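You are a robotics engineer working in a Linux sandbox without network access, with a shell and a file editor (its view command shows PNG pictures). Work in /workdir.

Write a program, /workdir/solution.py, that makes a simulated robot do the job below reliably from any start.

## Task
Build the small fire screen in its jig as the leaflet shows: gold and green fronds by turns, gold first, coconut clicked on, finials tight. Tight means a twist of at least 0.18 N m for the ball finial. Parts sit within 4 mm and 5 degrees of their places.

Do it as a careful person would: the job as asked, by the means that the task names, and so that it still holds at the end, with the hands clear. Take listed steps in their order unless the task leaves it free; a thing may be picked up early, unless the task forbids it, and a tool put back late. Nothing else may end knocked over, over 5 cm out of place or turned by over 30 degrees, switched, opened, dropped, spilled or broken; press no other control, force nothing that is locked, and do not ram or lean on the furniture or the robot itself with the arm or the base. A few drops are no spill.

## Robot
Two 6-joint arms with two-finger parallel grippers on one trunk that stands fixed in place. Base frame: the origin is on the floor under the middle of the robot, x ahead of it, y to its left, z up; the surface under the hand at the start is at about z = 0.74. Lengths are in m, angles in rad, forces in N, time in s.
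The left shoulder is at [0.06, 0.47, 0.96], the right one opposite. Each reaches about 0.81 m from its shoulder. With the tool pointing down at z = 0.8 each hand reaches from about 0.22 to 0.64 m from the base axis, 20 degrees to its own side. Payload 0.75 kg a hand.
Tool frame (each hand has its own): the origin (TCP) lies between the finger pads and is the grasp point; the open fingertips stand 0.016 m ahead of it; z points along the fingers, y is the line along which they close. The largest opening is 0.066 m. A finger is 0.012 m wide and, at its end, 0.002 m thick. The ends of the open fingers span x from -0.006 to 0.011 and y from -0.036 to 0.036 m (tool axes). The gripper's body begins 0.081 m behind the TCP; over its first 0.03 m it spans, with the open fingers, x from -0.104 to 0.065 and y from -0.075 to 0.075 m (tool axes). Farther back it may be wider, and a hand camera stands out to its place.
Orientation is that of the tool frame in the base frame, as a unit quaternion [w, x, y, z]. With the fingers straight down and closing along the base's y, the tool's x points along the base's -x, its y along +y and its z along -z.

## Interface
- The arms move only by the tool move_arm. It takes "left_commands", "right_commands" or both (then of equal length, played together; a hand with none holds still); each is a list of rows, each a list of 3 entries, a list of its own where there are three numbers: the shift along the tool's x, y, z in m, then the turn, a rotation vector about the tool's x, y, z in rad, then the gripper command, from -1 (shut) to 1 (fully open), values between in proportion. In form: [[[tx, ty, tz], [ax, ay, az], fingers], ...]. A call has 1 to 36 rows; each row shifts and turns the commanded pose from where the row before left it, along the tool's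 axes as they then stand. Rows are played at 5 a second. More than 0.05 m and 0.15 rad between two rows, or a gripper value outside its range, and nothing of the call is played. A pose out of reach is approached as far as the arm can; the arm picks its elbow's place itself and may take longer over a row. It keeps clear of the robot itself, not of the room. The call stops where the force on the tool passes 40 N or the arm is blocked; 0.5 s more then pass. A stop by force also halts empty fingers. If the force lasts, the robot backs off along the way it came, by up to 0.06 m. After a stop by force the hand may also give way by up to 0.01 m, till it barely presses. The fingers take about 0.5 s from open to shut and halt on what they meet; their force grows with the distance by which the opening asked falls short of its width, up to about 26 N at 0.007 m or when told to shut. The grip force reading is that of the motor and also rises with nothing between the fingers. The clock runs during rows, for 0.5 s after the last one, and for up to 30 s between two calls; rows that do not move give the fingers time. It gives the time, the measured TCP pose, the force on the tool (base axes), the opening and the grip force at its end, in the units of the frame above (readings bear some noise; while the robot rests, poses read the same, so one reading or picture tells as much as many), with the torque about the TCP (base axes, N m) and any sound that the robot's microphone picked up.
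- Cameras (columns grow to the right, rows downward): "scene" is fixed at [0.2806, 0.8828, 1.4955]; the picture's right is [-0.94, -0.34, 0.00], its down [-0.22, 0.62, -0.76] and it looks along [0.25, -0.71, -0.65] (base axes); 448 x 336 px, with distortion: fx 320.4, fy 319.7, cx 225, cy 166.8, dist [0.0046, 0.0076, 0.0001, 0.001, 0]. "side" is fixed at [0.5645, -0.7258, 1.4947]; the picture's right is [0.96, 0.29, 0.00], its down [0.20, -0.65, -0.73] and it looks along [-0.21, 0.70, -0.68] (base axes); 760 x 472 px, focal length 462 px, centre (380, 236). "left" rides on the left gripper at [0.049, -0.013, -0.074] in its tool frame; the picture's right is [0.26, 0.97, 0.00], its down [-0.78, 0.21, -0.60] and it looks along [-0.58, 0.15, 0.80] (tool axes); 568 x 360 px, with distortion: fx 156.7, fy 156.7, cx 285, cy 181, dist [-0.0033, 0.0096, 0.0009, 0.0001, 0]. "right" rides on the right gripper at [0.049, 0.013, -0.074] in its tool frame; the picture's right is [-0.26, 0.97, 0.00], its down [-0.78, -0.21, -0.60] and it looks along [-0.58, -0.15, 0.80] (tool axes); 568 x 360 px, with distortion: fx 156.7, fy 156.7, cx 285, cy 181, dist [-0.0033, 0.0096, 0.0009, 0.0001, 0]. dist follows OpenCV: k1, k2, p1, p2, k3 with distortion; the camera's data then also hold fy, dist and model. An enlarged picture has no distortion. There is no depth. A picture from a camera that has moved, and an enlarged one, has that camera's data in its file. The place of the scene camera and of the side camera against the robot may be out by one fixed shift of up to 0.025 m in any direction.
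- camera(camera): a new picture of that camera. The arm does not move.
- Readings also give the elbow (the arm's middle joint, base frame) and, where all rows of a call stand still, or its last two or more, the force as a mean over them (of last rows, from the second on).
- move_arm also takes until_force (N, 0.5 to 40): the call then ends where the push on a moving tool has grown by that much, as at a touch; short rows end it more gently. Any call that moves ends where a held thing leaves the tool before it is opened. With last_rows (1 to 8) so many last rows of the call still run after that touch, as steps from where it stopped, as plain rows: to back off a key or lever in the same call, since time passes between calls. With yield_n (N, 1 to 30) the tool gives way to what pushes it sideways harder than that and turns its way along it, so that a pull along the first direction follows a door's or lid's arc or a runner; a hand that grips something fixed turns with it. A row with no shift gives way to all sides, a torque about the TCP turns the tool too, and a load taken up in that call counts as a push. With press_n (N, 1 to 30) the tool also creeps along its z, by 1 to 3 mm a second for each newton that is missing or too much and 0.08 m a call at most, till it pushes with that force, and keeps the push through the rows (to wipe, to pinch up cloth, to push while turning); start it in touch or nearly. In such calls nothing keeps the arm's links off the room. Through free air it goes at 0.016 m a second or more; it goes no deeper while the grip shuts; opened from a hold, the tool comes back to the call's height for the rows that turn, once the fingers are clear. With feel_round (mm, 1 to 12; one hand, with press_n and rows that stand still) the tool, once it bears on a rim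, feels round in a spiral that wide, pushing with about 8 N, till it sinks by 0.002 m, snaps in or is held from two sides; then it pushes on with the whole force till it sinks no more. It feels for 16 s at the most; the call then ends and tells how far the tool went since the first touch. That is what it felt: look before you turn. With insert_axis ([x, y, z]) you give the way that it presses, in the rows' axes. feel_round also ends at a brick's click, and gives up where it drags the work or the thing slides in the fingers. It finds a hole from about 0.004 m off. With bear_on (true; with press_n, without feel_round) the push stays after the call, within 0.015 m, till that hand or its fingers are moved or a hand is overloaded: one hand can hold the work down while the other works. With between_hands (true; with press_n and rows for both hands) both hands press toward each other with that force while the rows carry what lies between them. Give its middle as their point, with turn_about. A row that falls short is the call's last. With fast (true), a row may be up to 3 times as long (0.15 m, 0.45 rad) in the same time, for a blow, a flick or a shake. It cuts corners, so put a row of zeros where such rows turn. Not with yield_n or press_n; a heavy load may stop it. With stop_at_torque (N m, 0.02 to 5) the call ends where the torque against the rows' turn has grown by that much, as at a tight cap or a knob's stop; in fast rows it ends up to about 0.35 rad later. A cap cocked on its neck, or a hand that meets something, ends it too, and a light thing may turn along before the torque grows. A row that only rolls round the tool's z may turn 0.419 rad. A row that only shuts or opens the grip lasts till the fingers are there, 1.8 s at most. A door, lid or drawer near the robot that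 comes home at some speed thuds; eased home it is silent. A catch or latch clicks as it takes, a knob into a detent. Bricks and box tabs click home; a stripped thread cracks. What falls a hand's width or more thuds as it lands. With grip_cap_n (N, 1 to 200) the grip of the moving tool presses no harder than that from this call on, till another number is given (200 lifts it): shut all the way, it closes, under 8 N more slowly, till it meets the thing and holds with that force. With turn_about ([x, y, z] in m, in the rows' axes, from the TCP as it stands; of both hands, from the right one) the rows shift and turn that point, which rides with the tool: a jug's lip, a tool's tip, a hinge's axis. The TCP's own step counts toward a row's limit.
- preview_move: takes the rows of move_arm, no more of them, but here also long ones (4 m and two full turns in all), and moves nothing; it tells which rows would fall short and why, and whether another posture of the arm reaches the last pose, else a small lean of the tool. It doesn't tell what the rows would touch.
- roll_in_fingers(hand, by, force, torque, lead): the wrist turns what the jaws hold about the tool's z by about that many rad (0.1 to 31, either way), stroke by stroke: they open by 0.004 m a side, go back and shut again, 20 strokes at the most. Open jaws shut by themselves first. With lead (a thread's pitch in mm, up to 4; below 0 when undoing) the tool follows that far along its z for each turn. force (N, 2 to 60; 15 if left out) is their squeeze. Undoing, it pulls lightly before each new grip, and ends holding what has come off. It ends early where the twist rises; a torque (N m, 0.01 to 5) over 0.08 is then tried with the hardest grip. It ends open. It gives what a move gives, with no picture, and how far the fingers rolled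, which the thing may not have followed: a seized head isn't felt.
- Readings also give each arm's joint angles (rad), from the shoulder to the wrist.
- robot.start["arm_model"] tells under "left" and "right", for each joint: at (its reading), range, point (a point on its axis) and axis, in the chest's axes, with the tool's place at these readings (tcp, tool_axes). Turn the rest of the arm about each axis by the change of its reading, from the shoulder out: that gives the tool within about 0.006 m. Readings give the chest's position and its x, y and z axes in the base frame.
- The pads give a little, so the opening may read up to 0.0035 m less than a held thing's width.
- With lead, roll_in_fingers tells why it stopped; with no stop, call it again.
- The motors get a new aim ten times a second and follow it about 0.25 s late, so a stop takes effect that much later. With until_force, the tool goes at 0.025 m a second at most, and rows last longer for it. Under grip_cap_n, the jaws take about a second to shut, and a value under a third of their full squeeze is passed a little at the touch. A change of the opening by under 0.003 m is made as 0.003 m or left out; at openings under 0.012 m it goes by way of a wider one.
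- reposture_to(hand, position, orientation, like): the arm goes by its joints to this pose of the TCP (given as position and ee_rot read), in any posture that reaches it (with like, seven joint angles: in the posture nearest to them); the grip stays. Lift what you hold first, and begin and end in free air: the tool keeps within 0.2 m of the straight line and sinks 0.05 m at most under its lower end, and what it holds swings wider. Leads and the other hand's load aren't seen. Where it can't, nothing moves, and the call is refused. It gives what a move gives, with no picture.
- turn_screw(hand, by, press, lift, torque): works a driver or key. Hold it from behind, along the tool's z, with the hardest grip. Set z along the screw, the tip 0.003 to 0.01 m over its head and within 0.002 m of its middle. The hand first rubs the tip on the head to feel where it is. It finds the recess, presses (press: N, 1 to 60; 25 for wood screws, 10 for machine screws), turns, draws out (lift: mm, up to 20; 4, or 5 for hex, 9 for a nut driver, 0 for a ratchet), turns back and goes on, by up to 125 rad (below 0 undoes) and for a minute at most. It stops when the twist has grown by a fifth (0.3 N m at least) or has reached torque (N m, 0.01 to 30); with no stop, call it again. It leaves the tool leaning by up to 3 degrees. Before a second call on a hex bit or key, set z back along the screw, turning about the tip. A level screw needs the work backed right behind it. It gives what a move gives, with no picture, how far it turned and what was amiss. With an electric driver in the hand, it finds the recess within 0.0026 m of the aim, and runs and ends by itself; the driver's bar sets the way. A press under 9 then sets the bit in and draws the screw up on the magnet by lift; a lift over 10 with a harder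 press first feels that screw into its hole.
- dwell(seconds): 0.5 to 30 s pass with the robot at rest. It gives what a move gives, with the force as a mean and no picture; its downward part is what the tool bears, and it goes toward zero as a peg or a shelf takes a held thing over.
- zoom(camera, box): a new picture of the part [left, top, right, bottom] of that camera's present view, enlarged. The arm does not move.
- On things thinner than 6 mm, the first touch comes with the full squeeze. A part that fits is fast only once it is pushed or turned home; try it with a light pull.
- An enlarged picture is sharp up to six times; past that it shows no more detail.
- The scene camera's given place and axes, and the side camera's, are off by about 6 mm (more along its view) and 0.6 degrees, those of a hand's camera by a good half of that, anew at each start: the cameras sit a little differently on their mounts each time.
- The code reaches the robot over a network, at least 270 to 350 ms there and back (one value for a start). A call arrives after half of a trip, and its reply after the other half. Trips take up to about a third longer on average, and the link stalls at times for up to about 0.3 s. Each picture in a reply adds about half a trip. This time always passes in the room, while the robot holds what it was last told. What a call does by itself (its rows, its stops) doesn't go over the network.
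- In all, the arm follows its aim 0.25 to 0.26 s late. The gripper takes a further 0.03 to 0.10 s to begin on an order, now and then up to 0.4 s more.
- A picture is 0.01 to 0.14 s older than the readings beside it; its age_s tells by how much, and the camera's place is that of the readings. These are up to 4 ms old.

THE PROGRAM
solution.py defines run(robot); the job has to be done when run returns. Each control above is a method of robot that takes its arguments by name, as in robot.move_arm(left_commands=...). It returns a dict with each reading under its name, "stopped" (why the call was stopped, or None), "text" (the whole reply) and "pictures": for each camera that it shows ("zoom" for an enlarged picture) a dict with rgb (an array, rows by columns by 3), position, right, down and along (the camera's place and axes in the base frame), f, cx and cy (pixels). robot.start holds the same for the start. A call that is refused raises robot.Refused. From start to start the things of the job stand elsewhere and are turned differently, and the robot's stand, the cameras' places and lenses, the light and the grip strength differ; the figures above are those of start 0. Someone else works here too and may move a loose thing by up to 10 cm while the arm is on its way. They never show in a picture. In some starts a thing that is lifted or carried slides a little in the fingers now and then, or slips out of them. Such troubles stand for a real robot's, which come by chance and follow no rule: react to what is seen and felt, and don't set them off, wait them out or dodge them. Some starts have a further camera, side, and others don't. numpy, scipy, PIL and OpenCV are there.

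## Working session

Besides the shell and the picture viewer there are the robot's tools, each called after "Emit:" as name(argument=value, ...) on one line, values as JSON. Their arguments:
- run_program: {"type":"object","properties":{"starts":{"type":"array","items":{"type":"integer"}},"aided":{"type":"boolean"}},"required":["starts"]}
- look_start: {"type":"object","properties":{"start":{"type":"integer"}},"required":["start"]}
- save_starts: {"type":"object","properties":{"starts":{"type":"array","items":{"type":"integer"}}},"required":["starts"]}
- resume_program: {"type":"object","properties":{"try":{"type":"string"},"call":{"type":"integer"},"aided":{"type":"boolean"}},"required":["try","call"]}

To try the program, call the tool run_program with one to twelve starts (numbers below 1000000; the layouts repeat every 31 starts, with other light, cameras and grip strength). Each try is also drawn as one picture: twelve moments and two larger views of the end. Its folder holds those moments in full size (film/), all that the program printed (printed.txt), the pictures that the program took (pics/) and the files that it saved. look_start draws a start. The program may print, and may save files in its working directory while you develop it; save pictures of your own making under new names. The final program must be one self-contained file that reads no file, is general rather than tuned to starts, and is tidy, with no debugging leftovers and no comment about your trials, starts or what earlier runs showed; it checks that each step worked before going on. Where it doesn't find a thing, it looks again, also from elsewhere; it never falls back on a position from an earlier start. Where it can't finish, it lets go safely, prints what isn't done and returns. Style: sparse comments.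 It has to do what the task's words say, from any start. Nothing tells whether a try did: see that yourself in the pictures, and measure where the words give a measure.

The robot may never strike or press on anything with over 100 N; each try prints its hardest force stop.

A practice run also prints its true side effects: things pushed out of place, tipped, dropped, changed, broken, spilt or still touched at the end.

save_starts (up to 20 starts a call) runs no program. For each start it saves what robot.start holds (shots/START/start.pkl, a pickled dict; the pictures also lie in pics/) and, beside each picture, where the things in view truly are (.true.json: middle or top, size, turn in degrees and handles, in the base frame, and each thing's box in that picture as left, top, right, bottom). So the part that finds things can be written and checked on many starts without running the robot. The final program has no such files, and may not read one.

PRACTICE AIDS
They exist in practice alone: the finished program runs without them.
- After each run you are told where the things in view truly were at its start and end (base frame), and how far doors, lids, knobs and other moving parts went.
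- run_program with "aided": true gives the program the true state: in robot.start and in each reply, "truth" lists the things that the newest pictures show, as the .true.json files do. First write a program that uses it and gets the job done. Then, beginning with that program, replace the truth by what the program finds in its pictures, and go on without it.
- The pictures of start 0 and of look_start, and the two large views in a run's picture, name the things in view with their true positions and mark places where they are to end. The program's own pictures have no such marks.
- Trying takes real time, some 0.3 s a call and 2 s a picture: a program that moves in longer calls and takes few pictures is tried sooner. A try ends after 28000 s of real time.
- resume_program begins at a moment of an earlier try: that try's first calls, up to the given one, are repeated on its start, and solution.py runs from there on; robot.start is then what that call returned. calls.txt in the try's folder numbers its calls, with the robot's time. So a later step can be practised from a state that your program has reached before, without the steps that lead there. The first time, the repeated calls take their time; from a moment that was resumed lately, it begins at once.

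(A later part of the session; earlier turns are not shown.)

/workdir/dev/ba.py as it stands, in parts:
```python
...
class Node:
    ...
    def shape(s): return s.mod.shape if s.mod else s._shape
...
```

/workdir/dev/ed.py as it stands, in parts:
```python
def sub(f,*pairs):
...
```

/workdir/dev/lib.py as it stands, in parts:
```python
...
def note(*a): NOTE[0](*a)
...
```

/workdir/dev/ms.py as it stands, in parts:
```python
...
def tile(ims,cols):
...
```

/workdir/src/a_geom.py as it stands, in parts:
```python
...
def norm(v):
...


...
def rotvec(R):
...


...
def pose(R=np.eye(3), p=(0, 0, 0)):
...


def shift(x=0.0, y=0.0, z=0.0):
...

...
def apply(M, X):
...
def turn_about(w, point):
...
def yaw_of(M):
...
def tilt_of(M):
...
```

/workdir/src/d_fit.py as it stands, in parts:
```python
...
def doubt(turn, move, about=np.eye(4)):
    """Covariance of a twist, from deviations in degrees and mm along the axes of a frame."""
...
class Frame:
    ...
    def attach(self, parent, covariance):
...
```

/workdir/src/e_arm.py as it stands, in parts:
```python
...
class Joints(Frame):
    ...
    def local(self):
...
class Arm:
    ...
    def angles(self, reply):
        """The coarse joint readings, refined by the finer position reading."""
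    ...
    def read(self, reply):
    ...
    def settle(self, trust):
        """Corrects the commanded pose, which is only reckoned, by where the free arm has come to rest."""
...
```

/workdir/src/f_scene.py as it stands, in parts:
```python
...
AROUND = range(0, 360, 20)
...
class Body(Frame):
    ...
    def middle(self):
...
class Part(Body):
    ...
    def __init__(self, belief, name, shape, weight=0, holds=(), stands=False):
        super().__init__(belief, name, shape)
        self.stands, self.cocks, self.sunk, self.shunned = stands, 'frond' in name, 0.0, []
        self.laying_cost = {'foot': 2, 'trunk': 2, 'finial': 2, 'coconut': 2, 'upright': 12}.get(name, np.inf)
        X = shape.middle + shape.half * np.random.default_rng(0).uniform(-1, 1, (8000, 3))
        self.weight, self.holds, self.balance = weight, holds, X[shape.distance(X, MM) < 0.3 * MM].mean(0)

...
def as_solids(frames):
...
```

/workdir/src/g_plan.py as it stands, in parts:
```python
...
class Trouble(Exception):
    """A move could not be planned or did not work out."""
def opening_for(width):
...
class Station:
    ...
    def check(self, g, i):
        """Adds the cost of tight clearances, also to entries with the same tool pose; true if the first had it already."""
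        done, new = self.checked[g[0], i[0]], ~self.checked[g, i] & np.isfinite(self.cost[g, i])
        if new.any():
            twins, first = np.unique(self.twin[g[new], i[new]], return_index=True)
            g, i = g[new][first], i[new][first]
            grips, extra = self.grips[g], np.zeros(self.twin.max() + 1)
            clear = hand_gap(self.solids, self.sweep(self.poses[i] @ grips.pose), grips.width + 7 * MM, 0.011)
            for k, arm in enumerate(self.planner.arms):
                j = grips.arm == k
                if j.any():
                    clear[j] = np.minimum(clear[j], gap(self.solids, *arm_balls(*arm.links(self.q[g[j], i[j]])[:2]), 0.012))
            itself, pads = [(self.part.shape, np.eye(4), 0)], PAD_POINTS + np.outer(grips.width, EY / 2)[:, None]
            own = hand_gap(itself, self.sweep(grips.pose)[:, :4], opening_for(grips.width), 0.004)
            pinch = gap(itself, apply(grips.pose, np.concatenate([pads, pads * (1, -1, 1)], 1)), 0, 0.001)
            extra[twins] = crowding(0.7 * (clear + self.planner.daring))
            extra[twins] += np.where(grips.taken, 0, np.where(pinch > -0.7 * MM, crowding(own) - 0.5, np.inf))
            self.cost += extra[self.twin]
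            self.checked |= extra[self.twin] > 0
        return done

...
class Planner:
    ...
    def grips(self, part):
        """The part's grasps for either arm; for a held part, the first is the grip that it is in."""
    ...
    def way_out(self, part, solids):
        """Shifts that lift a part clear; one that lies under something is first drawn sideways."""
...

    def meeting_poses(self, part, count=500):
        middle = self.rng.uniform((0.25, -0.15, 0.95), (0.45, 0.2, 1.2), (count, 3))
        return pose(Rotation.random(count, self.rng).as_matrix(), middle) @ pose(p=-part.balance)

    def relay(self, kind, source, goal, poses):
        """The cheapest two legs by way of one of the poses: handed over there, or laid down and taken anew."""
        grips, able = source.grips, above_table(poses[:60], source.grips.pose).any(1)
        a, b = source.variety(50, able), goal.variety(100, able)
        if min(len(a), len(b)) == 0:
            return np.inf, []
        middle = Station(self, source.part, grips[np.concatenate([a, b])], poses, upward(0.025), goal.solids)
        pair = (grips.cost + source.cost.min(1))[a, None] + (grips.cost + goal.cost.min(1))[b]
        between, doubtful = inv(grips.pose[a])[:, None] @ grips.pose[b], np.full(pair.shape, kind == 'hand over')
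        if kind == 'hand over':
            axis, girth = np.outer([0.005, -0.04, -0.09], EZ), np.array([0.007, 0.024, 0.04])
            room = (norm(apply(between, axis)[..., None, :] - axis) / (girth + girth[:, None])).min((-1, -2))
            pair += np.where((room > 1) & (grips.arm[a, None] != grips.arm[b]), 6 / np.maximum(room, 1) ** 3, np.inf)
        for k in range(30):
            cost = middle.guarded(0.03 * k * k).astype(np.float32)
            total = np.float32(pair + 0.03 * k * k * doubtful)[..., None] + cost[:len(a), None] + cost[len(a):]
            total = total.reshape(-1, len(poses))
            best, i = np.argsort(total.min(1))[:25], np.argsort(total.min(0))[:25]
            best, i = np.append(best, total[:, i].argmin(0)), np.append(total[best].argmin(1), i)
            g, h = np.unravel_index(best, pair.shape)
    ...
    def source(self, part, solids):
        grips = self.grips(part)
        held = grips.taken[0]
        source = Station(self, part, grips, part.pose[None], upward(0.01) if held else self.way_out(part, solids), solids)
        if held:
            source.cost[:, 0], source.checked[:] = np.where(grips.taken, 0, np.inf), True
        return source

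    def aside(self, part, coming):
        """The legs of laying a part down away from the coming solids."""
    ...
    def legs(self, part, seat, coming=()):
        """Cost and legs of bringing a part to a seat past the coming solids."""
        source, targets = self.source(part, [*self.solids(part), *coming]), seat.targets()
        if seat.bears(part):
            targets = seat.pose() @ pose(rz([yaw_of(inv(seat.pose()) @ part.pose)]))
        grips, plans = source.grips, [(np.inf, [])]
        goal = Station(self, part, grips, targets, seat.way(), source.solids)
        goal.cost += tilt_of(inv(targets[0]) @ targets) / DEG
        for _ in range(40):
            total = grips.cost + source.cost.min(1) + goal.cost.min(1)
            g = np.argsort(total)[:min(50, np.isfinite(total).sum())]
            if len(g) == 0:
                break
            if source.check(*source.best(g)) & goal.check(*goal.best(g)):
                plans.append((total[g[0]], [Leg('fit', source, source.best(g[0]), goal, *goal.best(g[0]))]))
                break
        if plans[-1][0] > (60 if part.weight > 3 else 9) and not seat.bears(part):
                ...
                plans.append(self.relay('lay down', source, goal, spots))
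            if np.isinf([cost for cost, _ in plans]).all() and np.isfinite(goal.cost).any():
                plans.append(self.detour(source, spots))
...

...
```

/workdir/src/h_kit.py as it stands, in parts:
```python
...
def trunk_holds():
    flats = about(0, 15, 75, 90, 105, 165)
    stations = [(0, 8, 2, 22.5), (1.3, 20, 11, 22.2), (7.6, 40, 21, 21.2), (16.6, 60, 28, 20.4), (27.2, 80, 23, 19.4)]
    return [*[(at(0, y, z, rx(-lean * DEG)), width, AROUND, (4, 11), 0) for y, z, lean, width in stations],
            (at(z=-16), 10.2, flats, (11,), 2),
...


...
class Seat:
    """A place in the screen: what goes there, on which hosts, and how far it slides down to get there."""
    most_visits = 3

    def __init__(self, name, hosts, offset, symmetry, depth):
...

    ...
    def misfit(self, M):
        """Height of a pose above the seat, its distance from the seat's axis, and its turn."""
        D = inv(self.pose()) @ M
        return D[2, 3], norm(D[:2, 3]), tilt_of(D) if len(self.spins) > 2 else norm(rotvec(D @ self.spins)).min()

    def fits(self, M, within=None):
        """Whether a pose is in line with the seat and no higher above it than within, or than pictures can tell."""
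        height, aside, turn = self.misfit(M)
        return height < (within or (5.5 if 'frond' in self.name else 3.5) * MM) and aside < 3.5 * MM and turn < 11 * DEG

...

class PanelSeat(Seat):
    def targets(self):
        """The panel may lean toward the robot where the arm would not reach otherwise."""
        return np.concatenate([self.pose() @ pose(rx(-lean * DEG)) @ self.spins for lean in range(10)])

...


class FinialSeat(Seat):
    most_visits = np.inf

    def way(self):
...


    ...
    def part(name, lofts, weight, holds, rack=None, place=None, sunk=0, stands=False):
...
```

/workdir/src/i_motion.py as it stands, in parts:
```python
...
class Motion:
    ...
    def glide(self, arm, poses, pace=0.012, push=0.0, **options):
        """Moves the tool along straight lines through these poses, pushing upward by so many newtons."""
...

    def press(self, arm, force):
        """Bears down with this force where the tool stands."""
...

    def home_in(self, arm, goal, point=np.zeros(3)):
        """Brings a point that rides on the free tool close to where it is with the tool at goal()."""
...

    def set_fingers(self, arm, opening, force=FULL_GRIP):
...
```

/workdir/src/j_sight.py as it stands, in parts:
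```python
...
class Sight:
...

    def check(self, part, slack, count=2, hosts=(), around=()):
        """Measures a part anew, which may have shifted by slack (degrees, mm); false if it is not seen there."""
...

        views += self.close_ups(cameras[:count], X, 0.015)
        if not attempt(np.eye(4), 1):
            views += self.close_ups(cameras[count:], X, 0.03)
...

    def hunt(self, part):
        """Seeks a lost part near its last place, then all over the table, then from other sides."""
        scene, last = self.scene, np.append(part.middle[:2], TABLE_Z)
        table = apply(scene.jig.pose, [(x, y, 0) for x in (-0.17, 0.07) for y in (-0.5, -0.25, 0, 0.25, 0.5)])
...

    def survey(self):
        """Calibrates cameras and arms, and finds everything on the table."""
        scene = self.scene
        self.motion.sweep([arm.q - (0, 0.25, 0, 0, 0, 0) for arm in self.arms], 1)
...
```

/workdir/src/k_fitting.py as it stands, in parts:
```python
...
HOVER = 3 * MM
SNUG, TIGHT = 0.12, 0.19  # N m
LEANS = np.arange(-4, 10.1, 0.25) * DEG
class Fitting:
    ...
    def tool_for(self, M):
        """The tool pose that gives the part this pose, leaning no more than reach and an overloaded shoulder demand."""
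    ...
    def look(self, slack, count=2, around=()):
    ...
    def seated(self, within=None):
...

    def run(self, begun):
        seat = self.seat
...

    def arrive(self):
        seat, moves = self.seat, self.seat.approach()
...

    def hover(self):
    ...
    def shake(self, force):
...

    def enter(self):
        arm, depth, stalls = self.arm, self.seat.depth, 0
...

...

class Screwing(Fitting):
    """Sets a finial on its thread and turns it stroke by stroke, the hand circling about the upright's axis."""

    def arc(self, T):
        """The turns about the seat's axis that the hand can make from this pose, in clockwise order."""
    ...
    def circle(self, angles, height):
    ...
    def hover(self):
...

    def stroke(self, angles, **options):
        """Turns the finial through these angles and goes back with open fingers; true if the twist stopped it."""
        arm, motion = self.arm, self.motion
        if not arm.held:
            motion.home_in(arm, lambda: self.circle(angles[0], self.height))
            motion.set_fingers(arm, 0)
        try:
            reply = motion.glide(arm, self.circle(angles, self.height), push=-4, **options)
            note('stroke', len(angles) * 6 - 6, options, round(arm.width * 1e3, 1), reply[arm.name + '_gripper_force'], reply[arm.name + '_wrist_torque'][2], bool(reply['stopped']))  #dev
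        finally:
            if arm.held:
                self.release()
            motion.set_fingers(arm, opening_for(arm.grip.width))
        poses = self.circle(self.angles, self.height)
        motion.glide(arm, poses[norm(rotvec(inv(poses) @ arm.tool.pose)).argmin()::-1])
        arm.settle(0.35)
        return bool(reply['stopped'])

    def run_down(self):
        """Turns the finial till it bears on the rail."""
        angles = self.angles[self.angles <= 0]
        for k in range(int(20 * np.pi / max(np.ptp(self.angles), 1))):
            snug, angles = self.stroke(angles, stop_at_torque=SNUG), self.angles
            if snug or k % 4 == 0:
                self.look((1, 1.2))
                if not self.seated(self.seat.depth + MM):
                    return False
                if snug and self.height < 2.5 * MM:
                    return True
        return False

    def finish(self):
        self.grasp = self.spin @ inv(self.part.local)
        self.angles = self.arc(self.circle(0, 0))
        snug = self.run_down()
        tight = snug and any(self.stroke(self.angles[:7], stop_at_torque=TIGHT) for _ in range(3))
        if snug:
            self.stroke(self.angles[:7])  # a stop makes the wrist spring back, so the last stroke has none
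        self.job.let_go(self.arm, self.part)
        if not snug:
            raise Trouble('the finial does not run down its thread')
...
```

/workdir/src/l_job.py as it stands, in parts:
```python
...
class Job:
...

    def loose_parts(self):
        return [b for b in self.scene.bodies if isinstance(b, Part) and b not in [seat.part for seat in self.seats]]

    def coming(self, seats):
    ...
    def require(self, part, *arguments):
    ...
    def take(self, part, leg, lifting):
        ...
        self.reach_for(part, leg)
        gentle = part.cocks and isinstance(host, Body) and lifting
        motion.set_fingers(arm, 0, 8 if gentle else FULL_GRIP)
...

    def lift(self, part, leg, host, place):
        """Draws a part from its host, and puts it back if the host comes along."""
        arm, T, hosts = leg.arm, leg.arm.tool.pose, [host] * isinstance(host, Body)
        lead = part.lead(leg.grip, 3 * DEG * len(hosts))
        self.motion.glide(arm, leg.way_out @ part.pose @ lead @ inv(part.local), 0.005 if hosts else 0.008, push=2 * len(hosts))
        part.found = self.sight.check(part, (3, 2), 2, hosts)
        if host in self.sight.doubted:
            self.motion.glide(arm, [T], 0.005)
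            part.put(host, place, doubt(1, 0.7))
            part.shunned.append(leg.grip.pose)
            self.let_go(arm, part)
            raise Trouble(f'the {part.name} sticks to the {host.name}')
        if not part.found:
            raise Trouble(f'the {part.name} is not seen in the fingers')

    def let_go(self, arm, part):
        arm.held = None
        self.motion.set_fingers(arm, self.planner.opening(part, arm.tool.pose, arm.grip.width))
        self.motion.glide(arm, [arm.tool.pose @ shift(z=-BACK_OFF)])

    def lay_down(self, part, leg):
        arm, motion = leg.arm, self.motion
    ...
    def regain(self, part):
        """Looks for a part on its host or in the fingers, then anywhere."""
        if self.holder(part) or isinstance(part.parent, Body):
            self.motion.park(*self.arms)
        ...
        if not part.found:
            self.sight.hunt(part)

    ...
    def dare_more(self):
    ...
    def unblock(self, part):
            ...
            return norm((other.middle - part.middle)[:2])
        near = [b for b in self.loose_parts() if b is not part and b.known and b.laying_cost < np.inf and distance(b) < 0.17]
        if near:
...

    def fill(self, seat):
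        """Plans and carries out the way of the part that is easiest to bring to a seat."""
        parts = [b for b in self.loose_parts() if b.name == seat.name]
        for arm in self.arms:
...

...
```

```bash
cd /workdir/src; cp -r /workdir/src /workdir/dev/src_015; cat > /tmp/e1.py <<'EOF'
from ed import sub
s=open('k_fitting.py').read()
head=s[:s.index("    def run(self, begun):")]
arrive=s[s.index("    def arrive(self):"):s.index("    def enter(self):")]
screw=s[s.index("class Screwing"):s.index("    def stroke(self")]
new=head.replace("SNUG, TIGHT = 0.12, 0.19  # N m","SNUG, TIGHT = 0.12, 0.2  # N m")+'''    def partway(self):
        """Whether a part that has stalled is far enough in to be let go and gripped anew."""
        return self.seated(max(self.seat.depth / 2, self.seat.depth - 0.014))

    def run(self, begun):
        seat = self.seat
        seat.visits = seat.visits + 1 if begun else 1
        if not np.all(np.less(seat.misfit(self.part.pose), (seat.depth + 0.03, 0.02, 20 * DEG))):
            self.arrive()
        for attempt in range(3):
            if attempt or not begun:
                self.hover()
            if self.enter() or self.partway():
                return self.finish()
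            for height in np.arange(self.height, seat.depth + HOVER, 7 * MM):
                self.motion.glide(self.arm, [self.tool_at(height + 7 * MM)], 0.005, push=3)
        raise Trouble(f'the {self.part.name} does not go in')

'''+arrive+'''    def lower(self, level, slack):
        """Lowers the part to this height, shaking it where it stalls; true if it is then seen within slack of it."""
        arm, depth, stalls = self.arm, self.seat.depth, 0
        for _ in range(14):
            before = self.height
            sunk = max(depth - before, 0)
            if stalls:
                self.shake(2 + 3 * stalls)
            else:
                T = self.tool_at(max(depth - 1.5 * sunk - 5 * MM, level))
                self.motion.glide(arm, [T], 0.005, push=-3 * (sunk > 2 * MM and level < 0.01))
            note('  level', stalls, round(self.height * 1e3, 1))  #dev
            stalls = stalls + 1 if before - self.height < min(3 * MM, 0.5 * (before - level)) else 0
            if self.height < level + MM + 2 * MM * stalls or stalls > 1:
                self.motion.glide(arm, [self.tool_at(self.height)])
                self.look((1.5, 1))
                if self.seated(level + slack + 0.7 * MM * stalls):
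                    return True
                if stalls > 2 or self.height < level:
                    break
        return False

    def enter(self):
        return self.lower(0, (1.5 + 2 * self.part.cocks) * MM)

    def release(self):
        self.part.attach(self.hosts[0], doubt(1, 0.7))
        self.arm.held, self.part.sunk, self.part.wobble = None, self.seat.depth, doubt(0.3, 0.15)

    def finish(self):
        self.release()
        self.job.let_go(self.arm, self.part)
        self.look((1 + 2 * self.part.cocks, 0.7))
        if not self.seated():
            raise Trouble(f'the {self.part.name} does not sit in its place')


class Clicking(Fitting):
    """Presses the coconut on, no harder than it takes to snap."""

    def partway(self):
        return False

    def enter(self):
        self.motion.heard = ''
        if self.lower(2 * MM, 1.5 * MM):
            for force in (10, 14, 18, 22, 26):
                if not self.snapped():
                    self.motion.glide(self.arm, [self.tool_at(self.height - 0.5 * MM)] * 2, push=-force)
            self.motion.glide(self.arm, [self.tool_at(self.height)])
        return self.snapped()

    def snapped(self):
        return 'snap' in self.motion.heard or 'click' in self.motion.heard


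def panel_lean(job):
    """Measures how far the panel's top edge lies behind the line between the uprights."""
    panel, top = job.seat('panel').part or job.loose('panel')[0], job.seat('plain rail')
    starts = [turn_about(a * DEG * EY, panel.local[:3, 3]) for a in (0, 1.5, -1.5, 3.2, -3.2)]
    job.require(panel, (0.7, 0.7), 3, [host.part for host in top.hosts], (), starts)
    lean = apply(inv(top.pose()) @ panel.pose, 0.2 * EZ)[0]
    note('  panel lean', round(lean * 1e3, 1))  #dev
    return lean


class Standing(Fitting):
    """Stands the panel against the near wall of its channel, where it leans least."""

    def tool_at(self, height):
        bias = np.interp(self.seat.depth - height, (0.004, 0.014), (0, -3.5 * MM))
        return self.tool_for(shift(bias) @ self.seat.pose(height))

    def finish(self):
        self.release()
        self.job.let_go(self.arm, self.part)
        if abs(panel_lean(self.job)) > 6 * MM + self.job.planner.daring or not self.seated():
            self.job.dare_more()
            raise Trouble('the panel does not stand straight')


class Capping(Fitting):
    """Lowers the top rail, swerving so that its channel catches the leaning panel."""
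    lean = 0.0

    def partway(self):
        return False

    def tool_at(self, height):
        swerve = self.lean * np.interp(height, (0.003, 0.009), (0, 1))
        aside = np.clip(swerve, -3.5 * MM, 3.5 * MM)
        roll = np.clip((aside - swerve) / 0.014, -9 * DEG, 9 * DEG)
        return self.tool_for(self.seat.pose(height) @ shift(aside) @ turn_about(roll * EY, 3 * MM * EZ))

    def enter(self):
        lean, self.lean = panel_lean(self.job), 0.0
        if abs(lean) > 9.5 * MM:
            self.job.seat('panel').part = None
            raise Trouble('the panel leans too far for the top rail')
        if not self.lower(0.019, 3 * MM):
            return False
        self.lean = lean
        self.motion.glide(self.arm, [self.tool_at(0.018)], 0.003)
        down = self.lower(0.007, 3 * MM) and self.lower(0, 1.5 * MM)
        self.lean = 0.0
        return down and abs(panel_lean(self.job)) < 5 * MM


'''+screw+'''    def stroke(self, angles, **options):
        """Turns the finial through these angles and goes back with open fingers; gives the twist, or None after a stop."""
        arm, motion = self.arm, self.motion
        if not arm.held:
            motion.home_in(arm, lambda: self.circle(angles[0], self.height))
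            motion.set_fingers(arm, 0)
        try:
            reply = motion.glide(arm, self.circle(angles, self.height), push=-4, **options)
            note('stroke', len(angles) * 6 - 6, options, round(arm.width * 1e3, 1), reply[arm.name + '_gripper_force'], reply[arm.name + '_wrist_torque'][2], bool(reply['stopped']))  #dev
        finally:
            if arm.held:
                self.release()
            motion.set_fingers(arm, opening_for(arm.grip.width))
        poses = self.circle(self.angles, self.height)
        motion.glide(arm, poses[norm(rotvec(inv(poses) @ arm.tool.pose)).argmin()::-1])
        arm.settle(0.35)
        return None if reply['stopped'] else reply[arm.name + '_wrist_torque'][2]

    def tighten(self):
        """Long strokes run the finial down. A stop makes the wrist spring back, so short strokes without one end the work."""
        idle, hard, short = [0.09], [], 0
        self.stroke(self.angles[self.angles <= 0], stop_at_torque=TIGHT)
        for k in range(int(45 * np.pi / max(np.ptp(self.angles), 1))):
            if k % 6 == 0:
                self.look((1, 1.5))
                if not self.seated(self.seat.depth + 2 * MM):
                    break
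            twist = self.stroke(self.angles[:7]) if short else self.stroke(self.angles, stop_at_torque=SNUG + 0.03)
            excess = np.inf if twist is None else twist - np.median(idle)
            if excess < SNUG:
                idle, short = idle + [twist], max(short - 1, 0)
                continue
            hard, short = hard + [excess] * (short > 0), 2
            if twist and (np.sum(np.greater(hard, TIGHT)) > 1 or len(hard) > 7):
                return True
        return False

    def finish(self):
        self.grasp = self.spin @ inv(self.part.local)
        self.angles = self.arc(self.circle(0, 0))
        tight = self.tighten()
        self.job.let_go(self.arm, self.part)
        self.look((1, 1.5))
        if not (tight and self.seated(4.5 * MM)):
            raise Trouble('the finial is not screwed down tight')


FITTINGS = {'coconut': Clicking, 'panel': Standing, 'plain rail': Capping, 'finial': Screwing}
'''
open('k_fitting.py','w').write(new)

s=open('i_motion.py').read()
open('i_motion.py','w').write(s[:s.index("    def press(self")]+s[s.index("    def home_in"):])

sub('j_sight',"def check(self, part, slack, count=2, hosts=(), around=()):","def check(self, part, slack, count=2, hosts=(), around=(), starts=(np.eye(4),)):",
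"if not attempt(np.eye(4), 1):","if not max(attempt(start, 1) for start in starts):")

sub('h_kit',"stations = [(0, 8, 2, 22.5),","stations = [(0, 8, 2, 22.5),",
"width, AROUND, (4, 11), 0) for y","width, AROUND, (4, 11), max(40 - z, 0) / 20) for y",
"    most_visits = 3\n","    most_visits, strictness = 3, (1, 1)\n",
"return D[2, 3], norm(D[:2, 3]), tilt_of(D) if len(self.spins) > 2 else norm(rotvec(D @ self.spins)).min()",
"turn = tilt_of(D) if len(self.spins) > 2 else norm(rotvec(D @ self.spins)).min()\n        return D[2, 3], norm(D[:2, 3] * self.strictness), turn",
"""        height, aside, turn = self.misfit(M)
        return height < (within or (5.5 if 'frond' in self.name else 3.5) * MM) and aside < 3.5 * MM and turn < 11 * DEG""",
"""        (height, aside, turn), droops = self.misfit(M), 'frond' in self.name
        return height < (within or (3.5 + 2 * droops) * MM) and aside < 3.5 * MM and turn < (11 + 5 * droops) * DEG""",
"class PanelSeat(Seat):\n","class PanelSeat(Seat):\n    most_visits, strictness = 0, (0.4, 0.8)\n\n",
"    most_visits = np.inf\n","    most_visits, strictness = np.inf, (0.6, 0.6)\n")

sub('f_scene',"self.stands, self.cocks, self.sunk, self.shunned = stands, 'frond' in name, 0.0, []",
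"self.stands, self.cocks, self.sunk, self.shunned, self.last_rest = stands, 'frond' in name, 0.0, [], None",
"'coconut': 2, 'upright': 12}","'coconut': 2, 'upright': 12, 'plain rail': 30}")

sub('g_plan',"pinch = gap(itself, apply(grips.pose, np.concatenate([pads, pads * (1, -1, 1)], 1)), 0, 0.001)",
"berth = self.part.cocks * np.clip(0.2 * (-2 * MM - PAD_POINTS[:, 2]), 0, 4 * MM)\n            pinch = gap(itself, apply(grips.pose, np.concatenate([pads, pads * (1, -1, 1)], 1)), np.tile(berth, 2), 0.001)",
"""np.where(grips.taken, 0, np.inf), True
        return source""","""np.where(grips.taken, 0, np.inf), True
        elif part.cocks and isinstance(part.parent, Body):
            source.cost[norm(grips.point[:, :2]) > 0.015] += 100 if part.shunned else 20  # lifted by its blade, it tends to lock
        return source""",
"if np.isinf([cost for cost, _ in plans]).all() and np.isfinite(goal.cost).any():","if min(cost for cost, _ in plans) > 80 and np.isfinite(goal.cost).any():",
"""        return pose(Rotation.random(count, self.rng).as_matrix(), middle) @ pose(p=-part.balance)
""","""        poses = pose(Rotation.random(count, self.rng).as_matrix(), middle) @ pose(p=-part.balance)
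        if norm(middle - part.middle).min() < 0.06 and any(arm.held is part for arm in self.arms):
            poses[0] = part.pose
        return poses
""",
"    def meeting_poses(self, part, count=500):\n","    def meeting_poses(self, part, count=500):\n        \"\"\"Poses between the arms; a part that is already held there comes first.\"\"\"\n",
"""        if kind == 'hand over':
            axis,""","""        if kind == 'hand over':
            middle.cost[:, 1:] += 3 * np.allclose(poses[0], source.part.pose)
            axis,""")

sub('l_job',"""    def loose_parts(self):
        return [b for b in self.scene.bodies if isinstance(b, Part) and b not in [seat.part for seat in self.seats]]
""","""    def seat(self, name):
        return next(seat for seat in self.seats if seat.name == name)

    def loose(self, name=None):
        fitted = [seat.part for seat in self.seats]
        return [b for b in self.scene.bodies if isinstance(b, Part) and b not in fitted and name in (None, b.name)]
""",
"for b in self.loose_parts() if b is not part","for b in self.loose() if b is not part",
"parts = [b for b in self.loose_parts() if b.name == seat.name]","parts = self.loose(seat.name)",
"gentle = part.cocks and isinstance(host, Body) and lifting","gentle = part.cocks and isinstance(host, Body) and lifting and grip.width > 0.02",
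("    def lift(self","    def let_go"),'''    def lift(self, part, leg, host, place):
        """Draws a part clear of its host, and puts it back if it does not come free."""
        arm, T, hosts = leg.arm, leg.arm.tool.pose, [host] * isinstance(host, Body)
        start = pose(rz(yaw_of(part.pose)), part.pose[:3, 3]) if hosts and part.cocks else part.pose
        part.last_rest = (host, place) if hosts else None
        for way in (leg.way_out, shift(z=6 * MM) @ leg.way_out[-1:]):
            self.motion.glide(arm, way @ start @ inv(part.local), 0.005 if hosts else 0.008, push=2 * len(hosts))
            part.found = self.sight.check(part, (3, 2), 2, hosts)
            if host in self.sight.doubted:
                break
            if not part.found:
                raise Trouble(f'the {part.name} is not seen in the fingers')
            if gap(as_solids(hosts), apply(part.pose, part.shape.corners)[None], 0, 0.01)[0] > 3 * MM:
                return
        self.motion.glide(arm, [T], 0.005)
        part.put(host, place, doubt(1, 0.7))
        part.shunned.append(leg.grip.pose)
        self.let_go(arm, part)
        raise Trouble(f'the {part.name} sticks to the {host.name}')

''',
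"""        \"\"\"Looks for a part on its host or in the fingers, then anywhere.\"\"\"
""","""        \"\"\"Looks for a part in the fingers or on its last host, then anywhere.\"\"\"
        last = part.middle
        if part.parent is self.scene.ground and part.last_rest:
            part.put(*part.last_rest, doubt(1, 1))
""",
"self.sight.hunt(part)","self.sight.hunt(part, np.append(last[:2], TABLE_Z))")
sub('j_sight',"def hunt(self, part):","def hunt(self, part, last):","scene, last = self.scene, np.append(part.middle[:2], TABLE_Z)","scene = self.scene")
EOF
cat ../dev/ed.py; PYTHONPATH=../dev python /tmp/e1.py; grep -n "def let_go" -B3 l_job.py; sed -n 1,44p f_scene.py
```

```text
def sub(f,*pairs):
    f='/workdir/src/'+f+'.py' if '/' not in f else f; s=open(f).read()
    for a,b in zip(pairs[::2],pairs[1::2]):
        if isinstance(a,tuple):
            i=s.index(a[0]); j=s.index(a[1],i+1) if a[1] else len(s); s=s[:i]+b+s[j:]
        else:
            assert a in s,('missing',a); s=s.replace(a,b)
    open(f,'w').write(s)
90-        self.let_go(arm, part)
91-        raise Trouble(f'the {part.name} sticks to the {host.name}')
92-
93:    def let_go(self, arm, part):
# ---------------------------------------------------------------- the scene

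WORKSPACE = np.array([(0.15, -0.85), (0.9, 0.9)])
TAKEN = MESH + 1
AROUND = range(0, 360, 20)


def colour_votes():
    """How much a pixel's label speaks for a material; the second half is for pixels that a known thing accounts for."""
    votes = 2 * np.eye(TAKEN) - 1
    votes[:, OTHER], votes[OTHER], votes[MESH] = -0.3, 0, -0.1
    for a, b, vote in [(COPPER, BRONZE, 0.9), (BRASS, GOLD, 0.6), (BRASS, WOOD, -0.6), (DARK, ROBOT, 0.5),
                       (DARK, STEEL, 0.5), (STEEL, ROBOT, 0.5), (MESH, BRASS, 1), (WHITE, DARK, 0), (WHITE, STEEL, 0.7)]:
        votes[a, b] = votes[b, a] = vote
    return np.hstack([votes, np.minimum(votes, -0.1)]).astype(np.float32)


VOTES = colour_votes()
SHOWN_AS = (((VOTES[:, :TAKEN] > 0) | (np.arange(TAKEN) == WHITE)[:, None]) @ 2 ** np.arange(TAKEN)).astype(np.uint16)


class Body(Frame):
    """A thing in the room; fixtures stand flat on the table and face the robot."""

    def __init__(self, belief, name, shape):
        super().__init__(belief, None, belief.add(np.eye(4), 0), shape=shape)
        self.name, self.found, self.wobble = name, False, doubt((0, 0, 0.02), (0.1, 0.1, 0))
        self.dots, self.stands = shape.surface(60)[0], False

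    @property
    def known(self):
        return self.found and getattr(self.parent, 'known', True)

    @property
    def middle(self):
        return apply(self.pose, self.shape.middle)

    def resting_poses(self, rng, count):
        return pose(rz(rng.uniform(-0.7, 0.7, count)), TABLE_Z * EZ)

    def looseness(self):
        """Deviations of a first guess at the pose, in degrees and mm along the base axes."""
        return np.array([0, 0, 2.5]), np.array([6, 6, 0])
```

```bash
cd /workdir; wc -l src/*.py; cat dev/kin; ls dev; ls runs | tail -15
```

```text
   297 src/a_geom.py
   152 src/b_models.py
   201 src/c_view.py
   145 src/d_fit.py
   179 src/e_arm.py
   288 src/f_scene.py
   401 src/g_plan.py
   166 src/h_kit.py
   120 src/i_motion.py
   183 src/j_sight.py
   268 src/k_fitting.py
   265 src/l_job.py
  2665 total
#!/bin/bash
cd /workdir/dev; python p5.py ${A:-31 32 33 34 35 36} "$@" > /tmp/o1 2>&1 & python p5.py ${B:-37 38 39 40 41 42} "$@" >/tmp/o2 2>&1; wait; cat /tmp/o1 /tmp/o2 | tail -30
__pycache__
ba.py
cal.pkl
cfg.py
cfg_full.py
cl.py
col.pkl
dbg.py
dry
e1.py
e2.py
e3.py
ed.py
ex.py
fit.txt
fl.py
fr.pkl
fs.py
fx.pkl
hv.py
hx.pkl
kin
lib.py
main.py
ms.py
obs.pkl
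p1.py
p2.py
p3.py
p4.py
p5.py
px.py
q1.py
q2.py
q3.py
rec.py
rp.py
s1.py
s2.py
s3.py
s4.py
s5.py
src_015
t1.py
t10.py
t11.py
t12.py
t13.py
t2.py
t3.py
t4.py
t5.py
t6.py
t7.py
t8.py
t9.py
tk.py
tr.py
w1.py
011_start46
011_start47
012_start43
013_start43
014_start43
015_start44
015_start45
015_start46
015_start47
015_start48
015_start49
015_start50
015_start51
015_start52
015_start53
```

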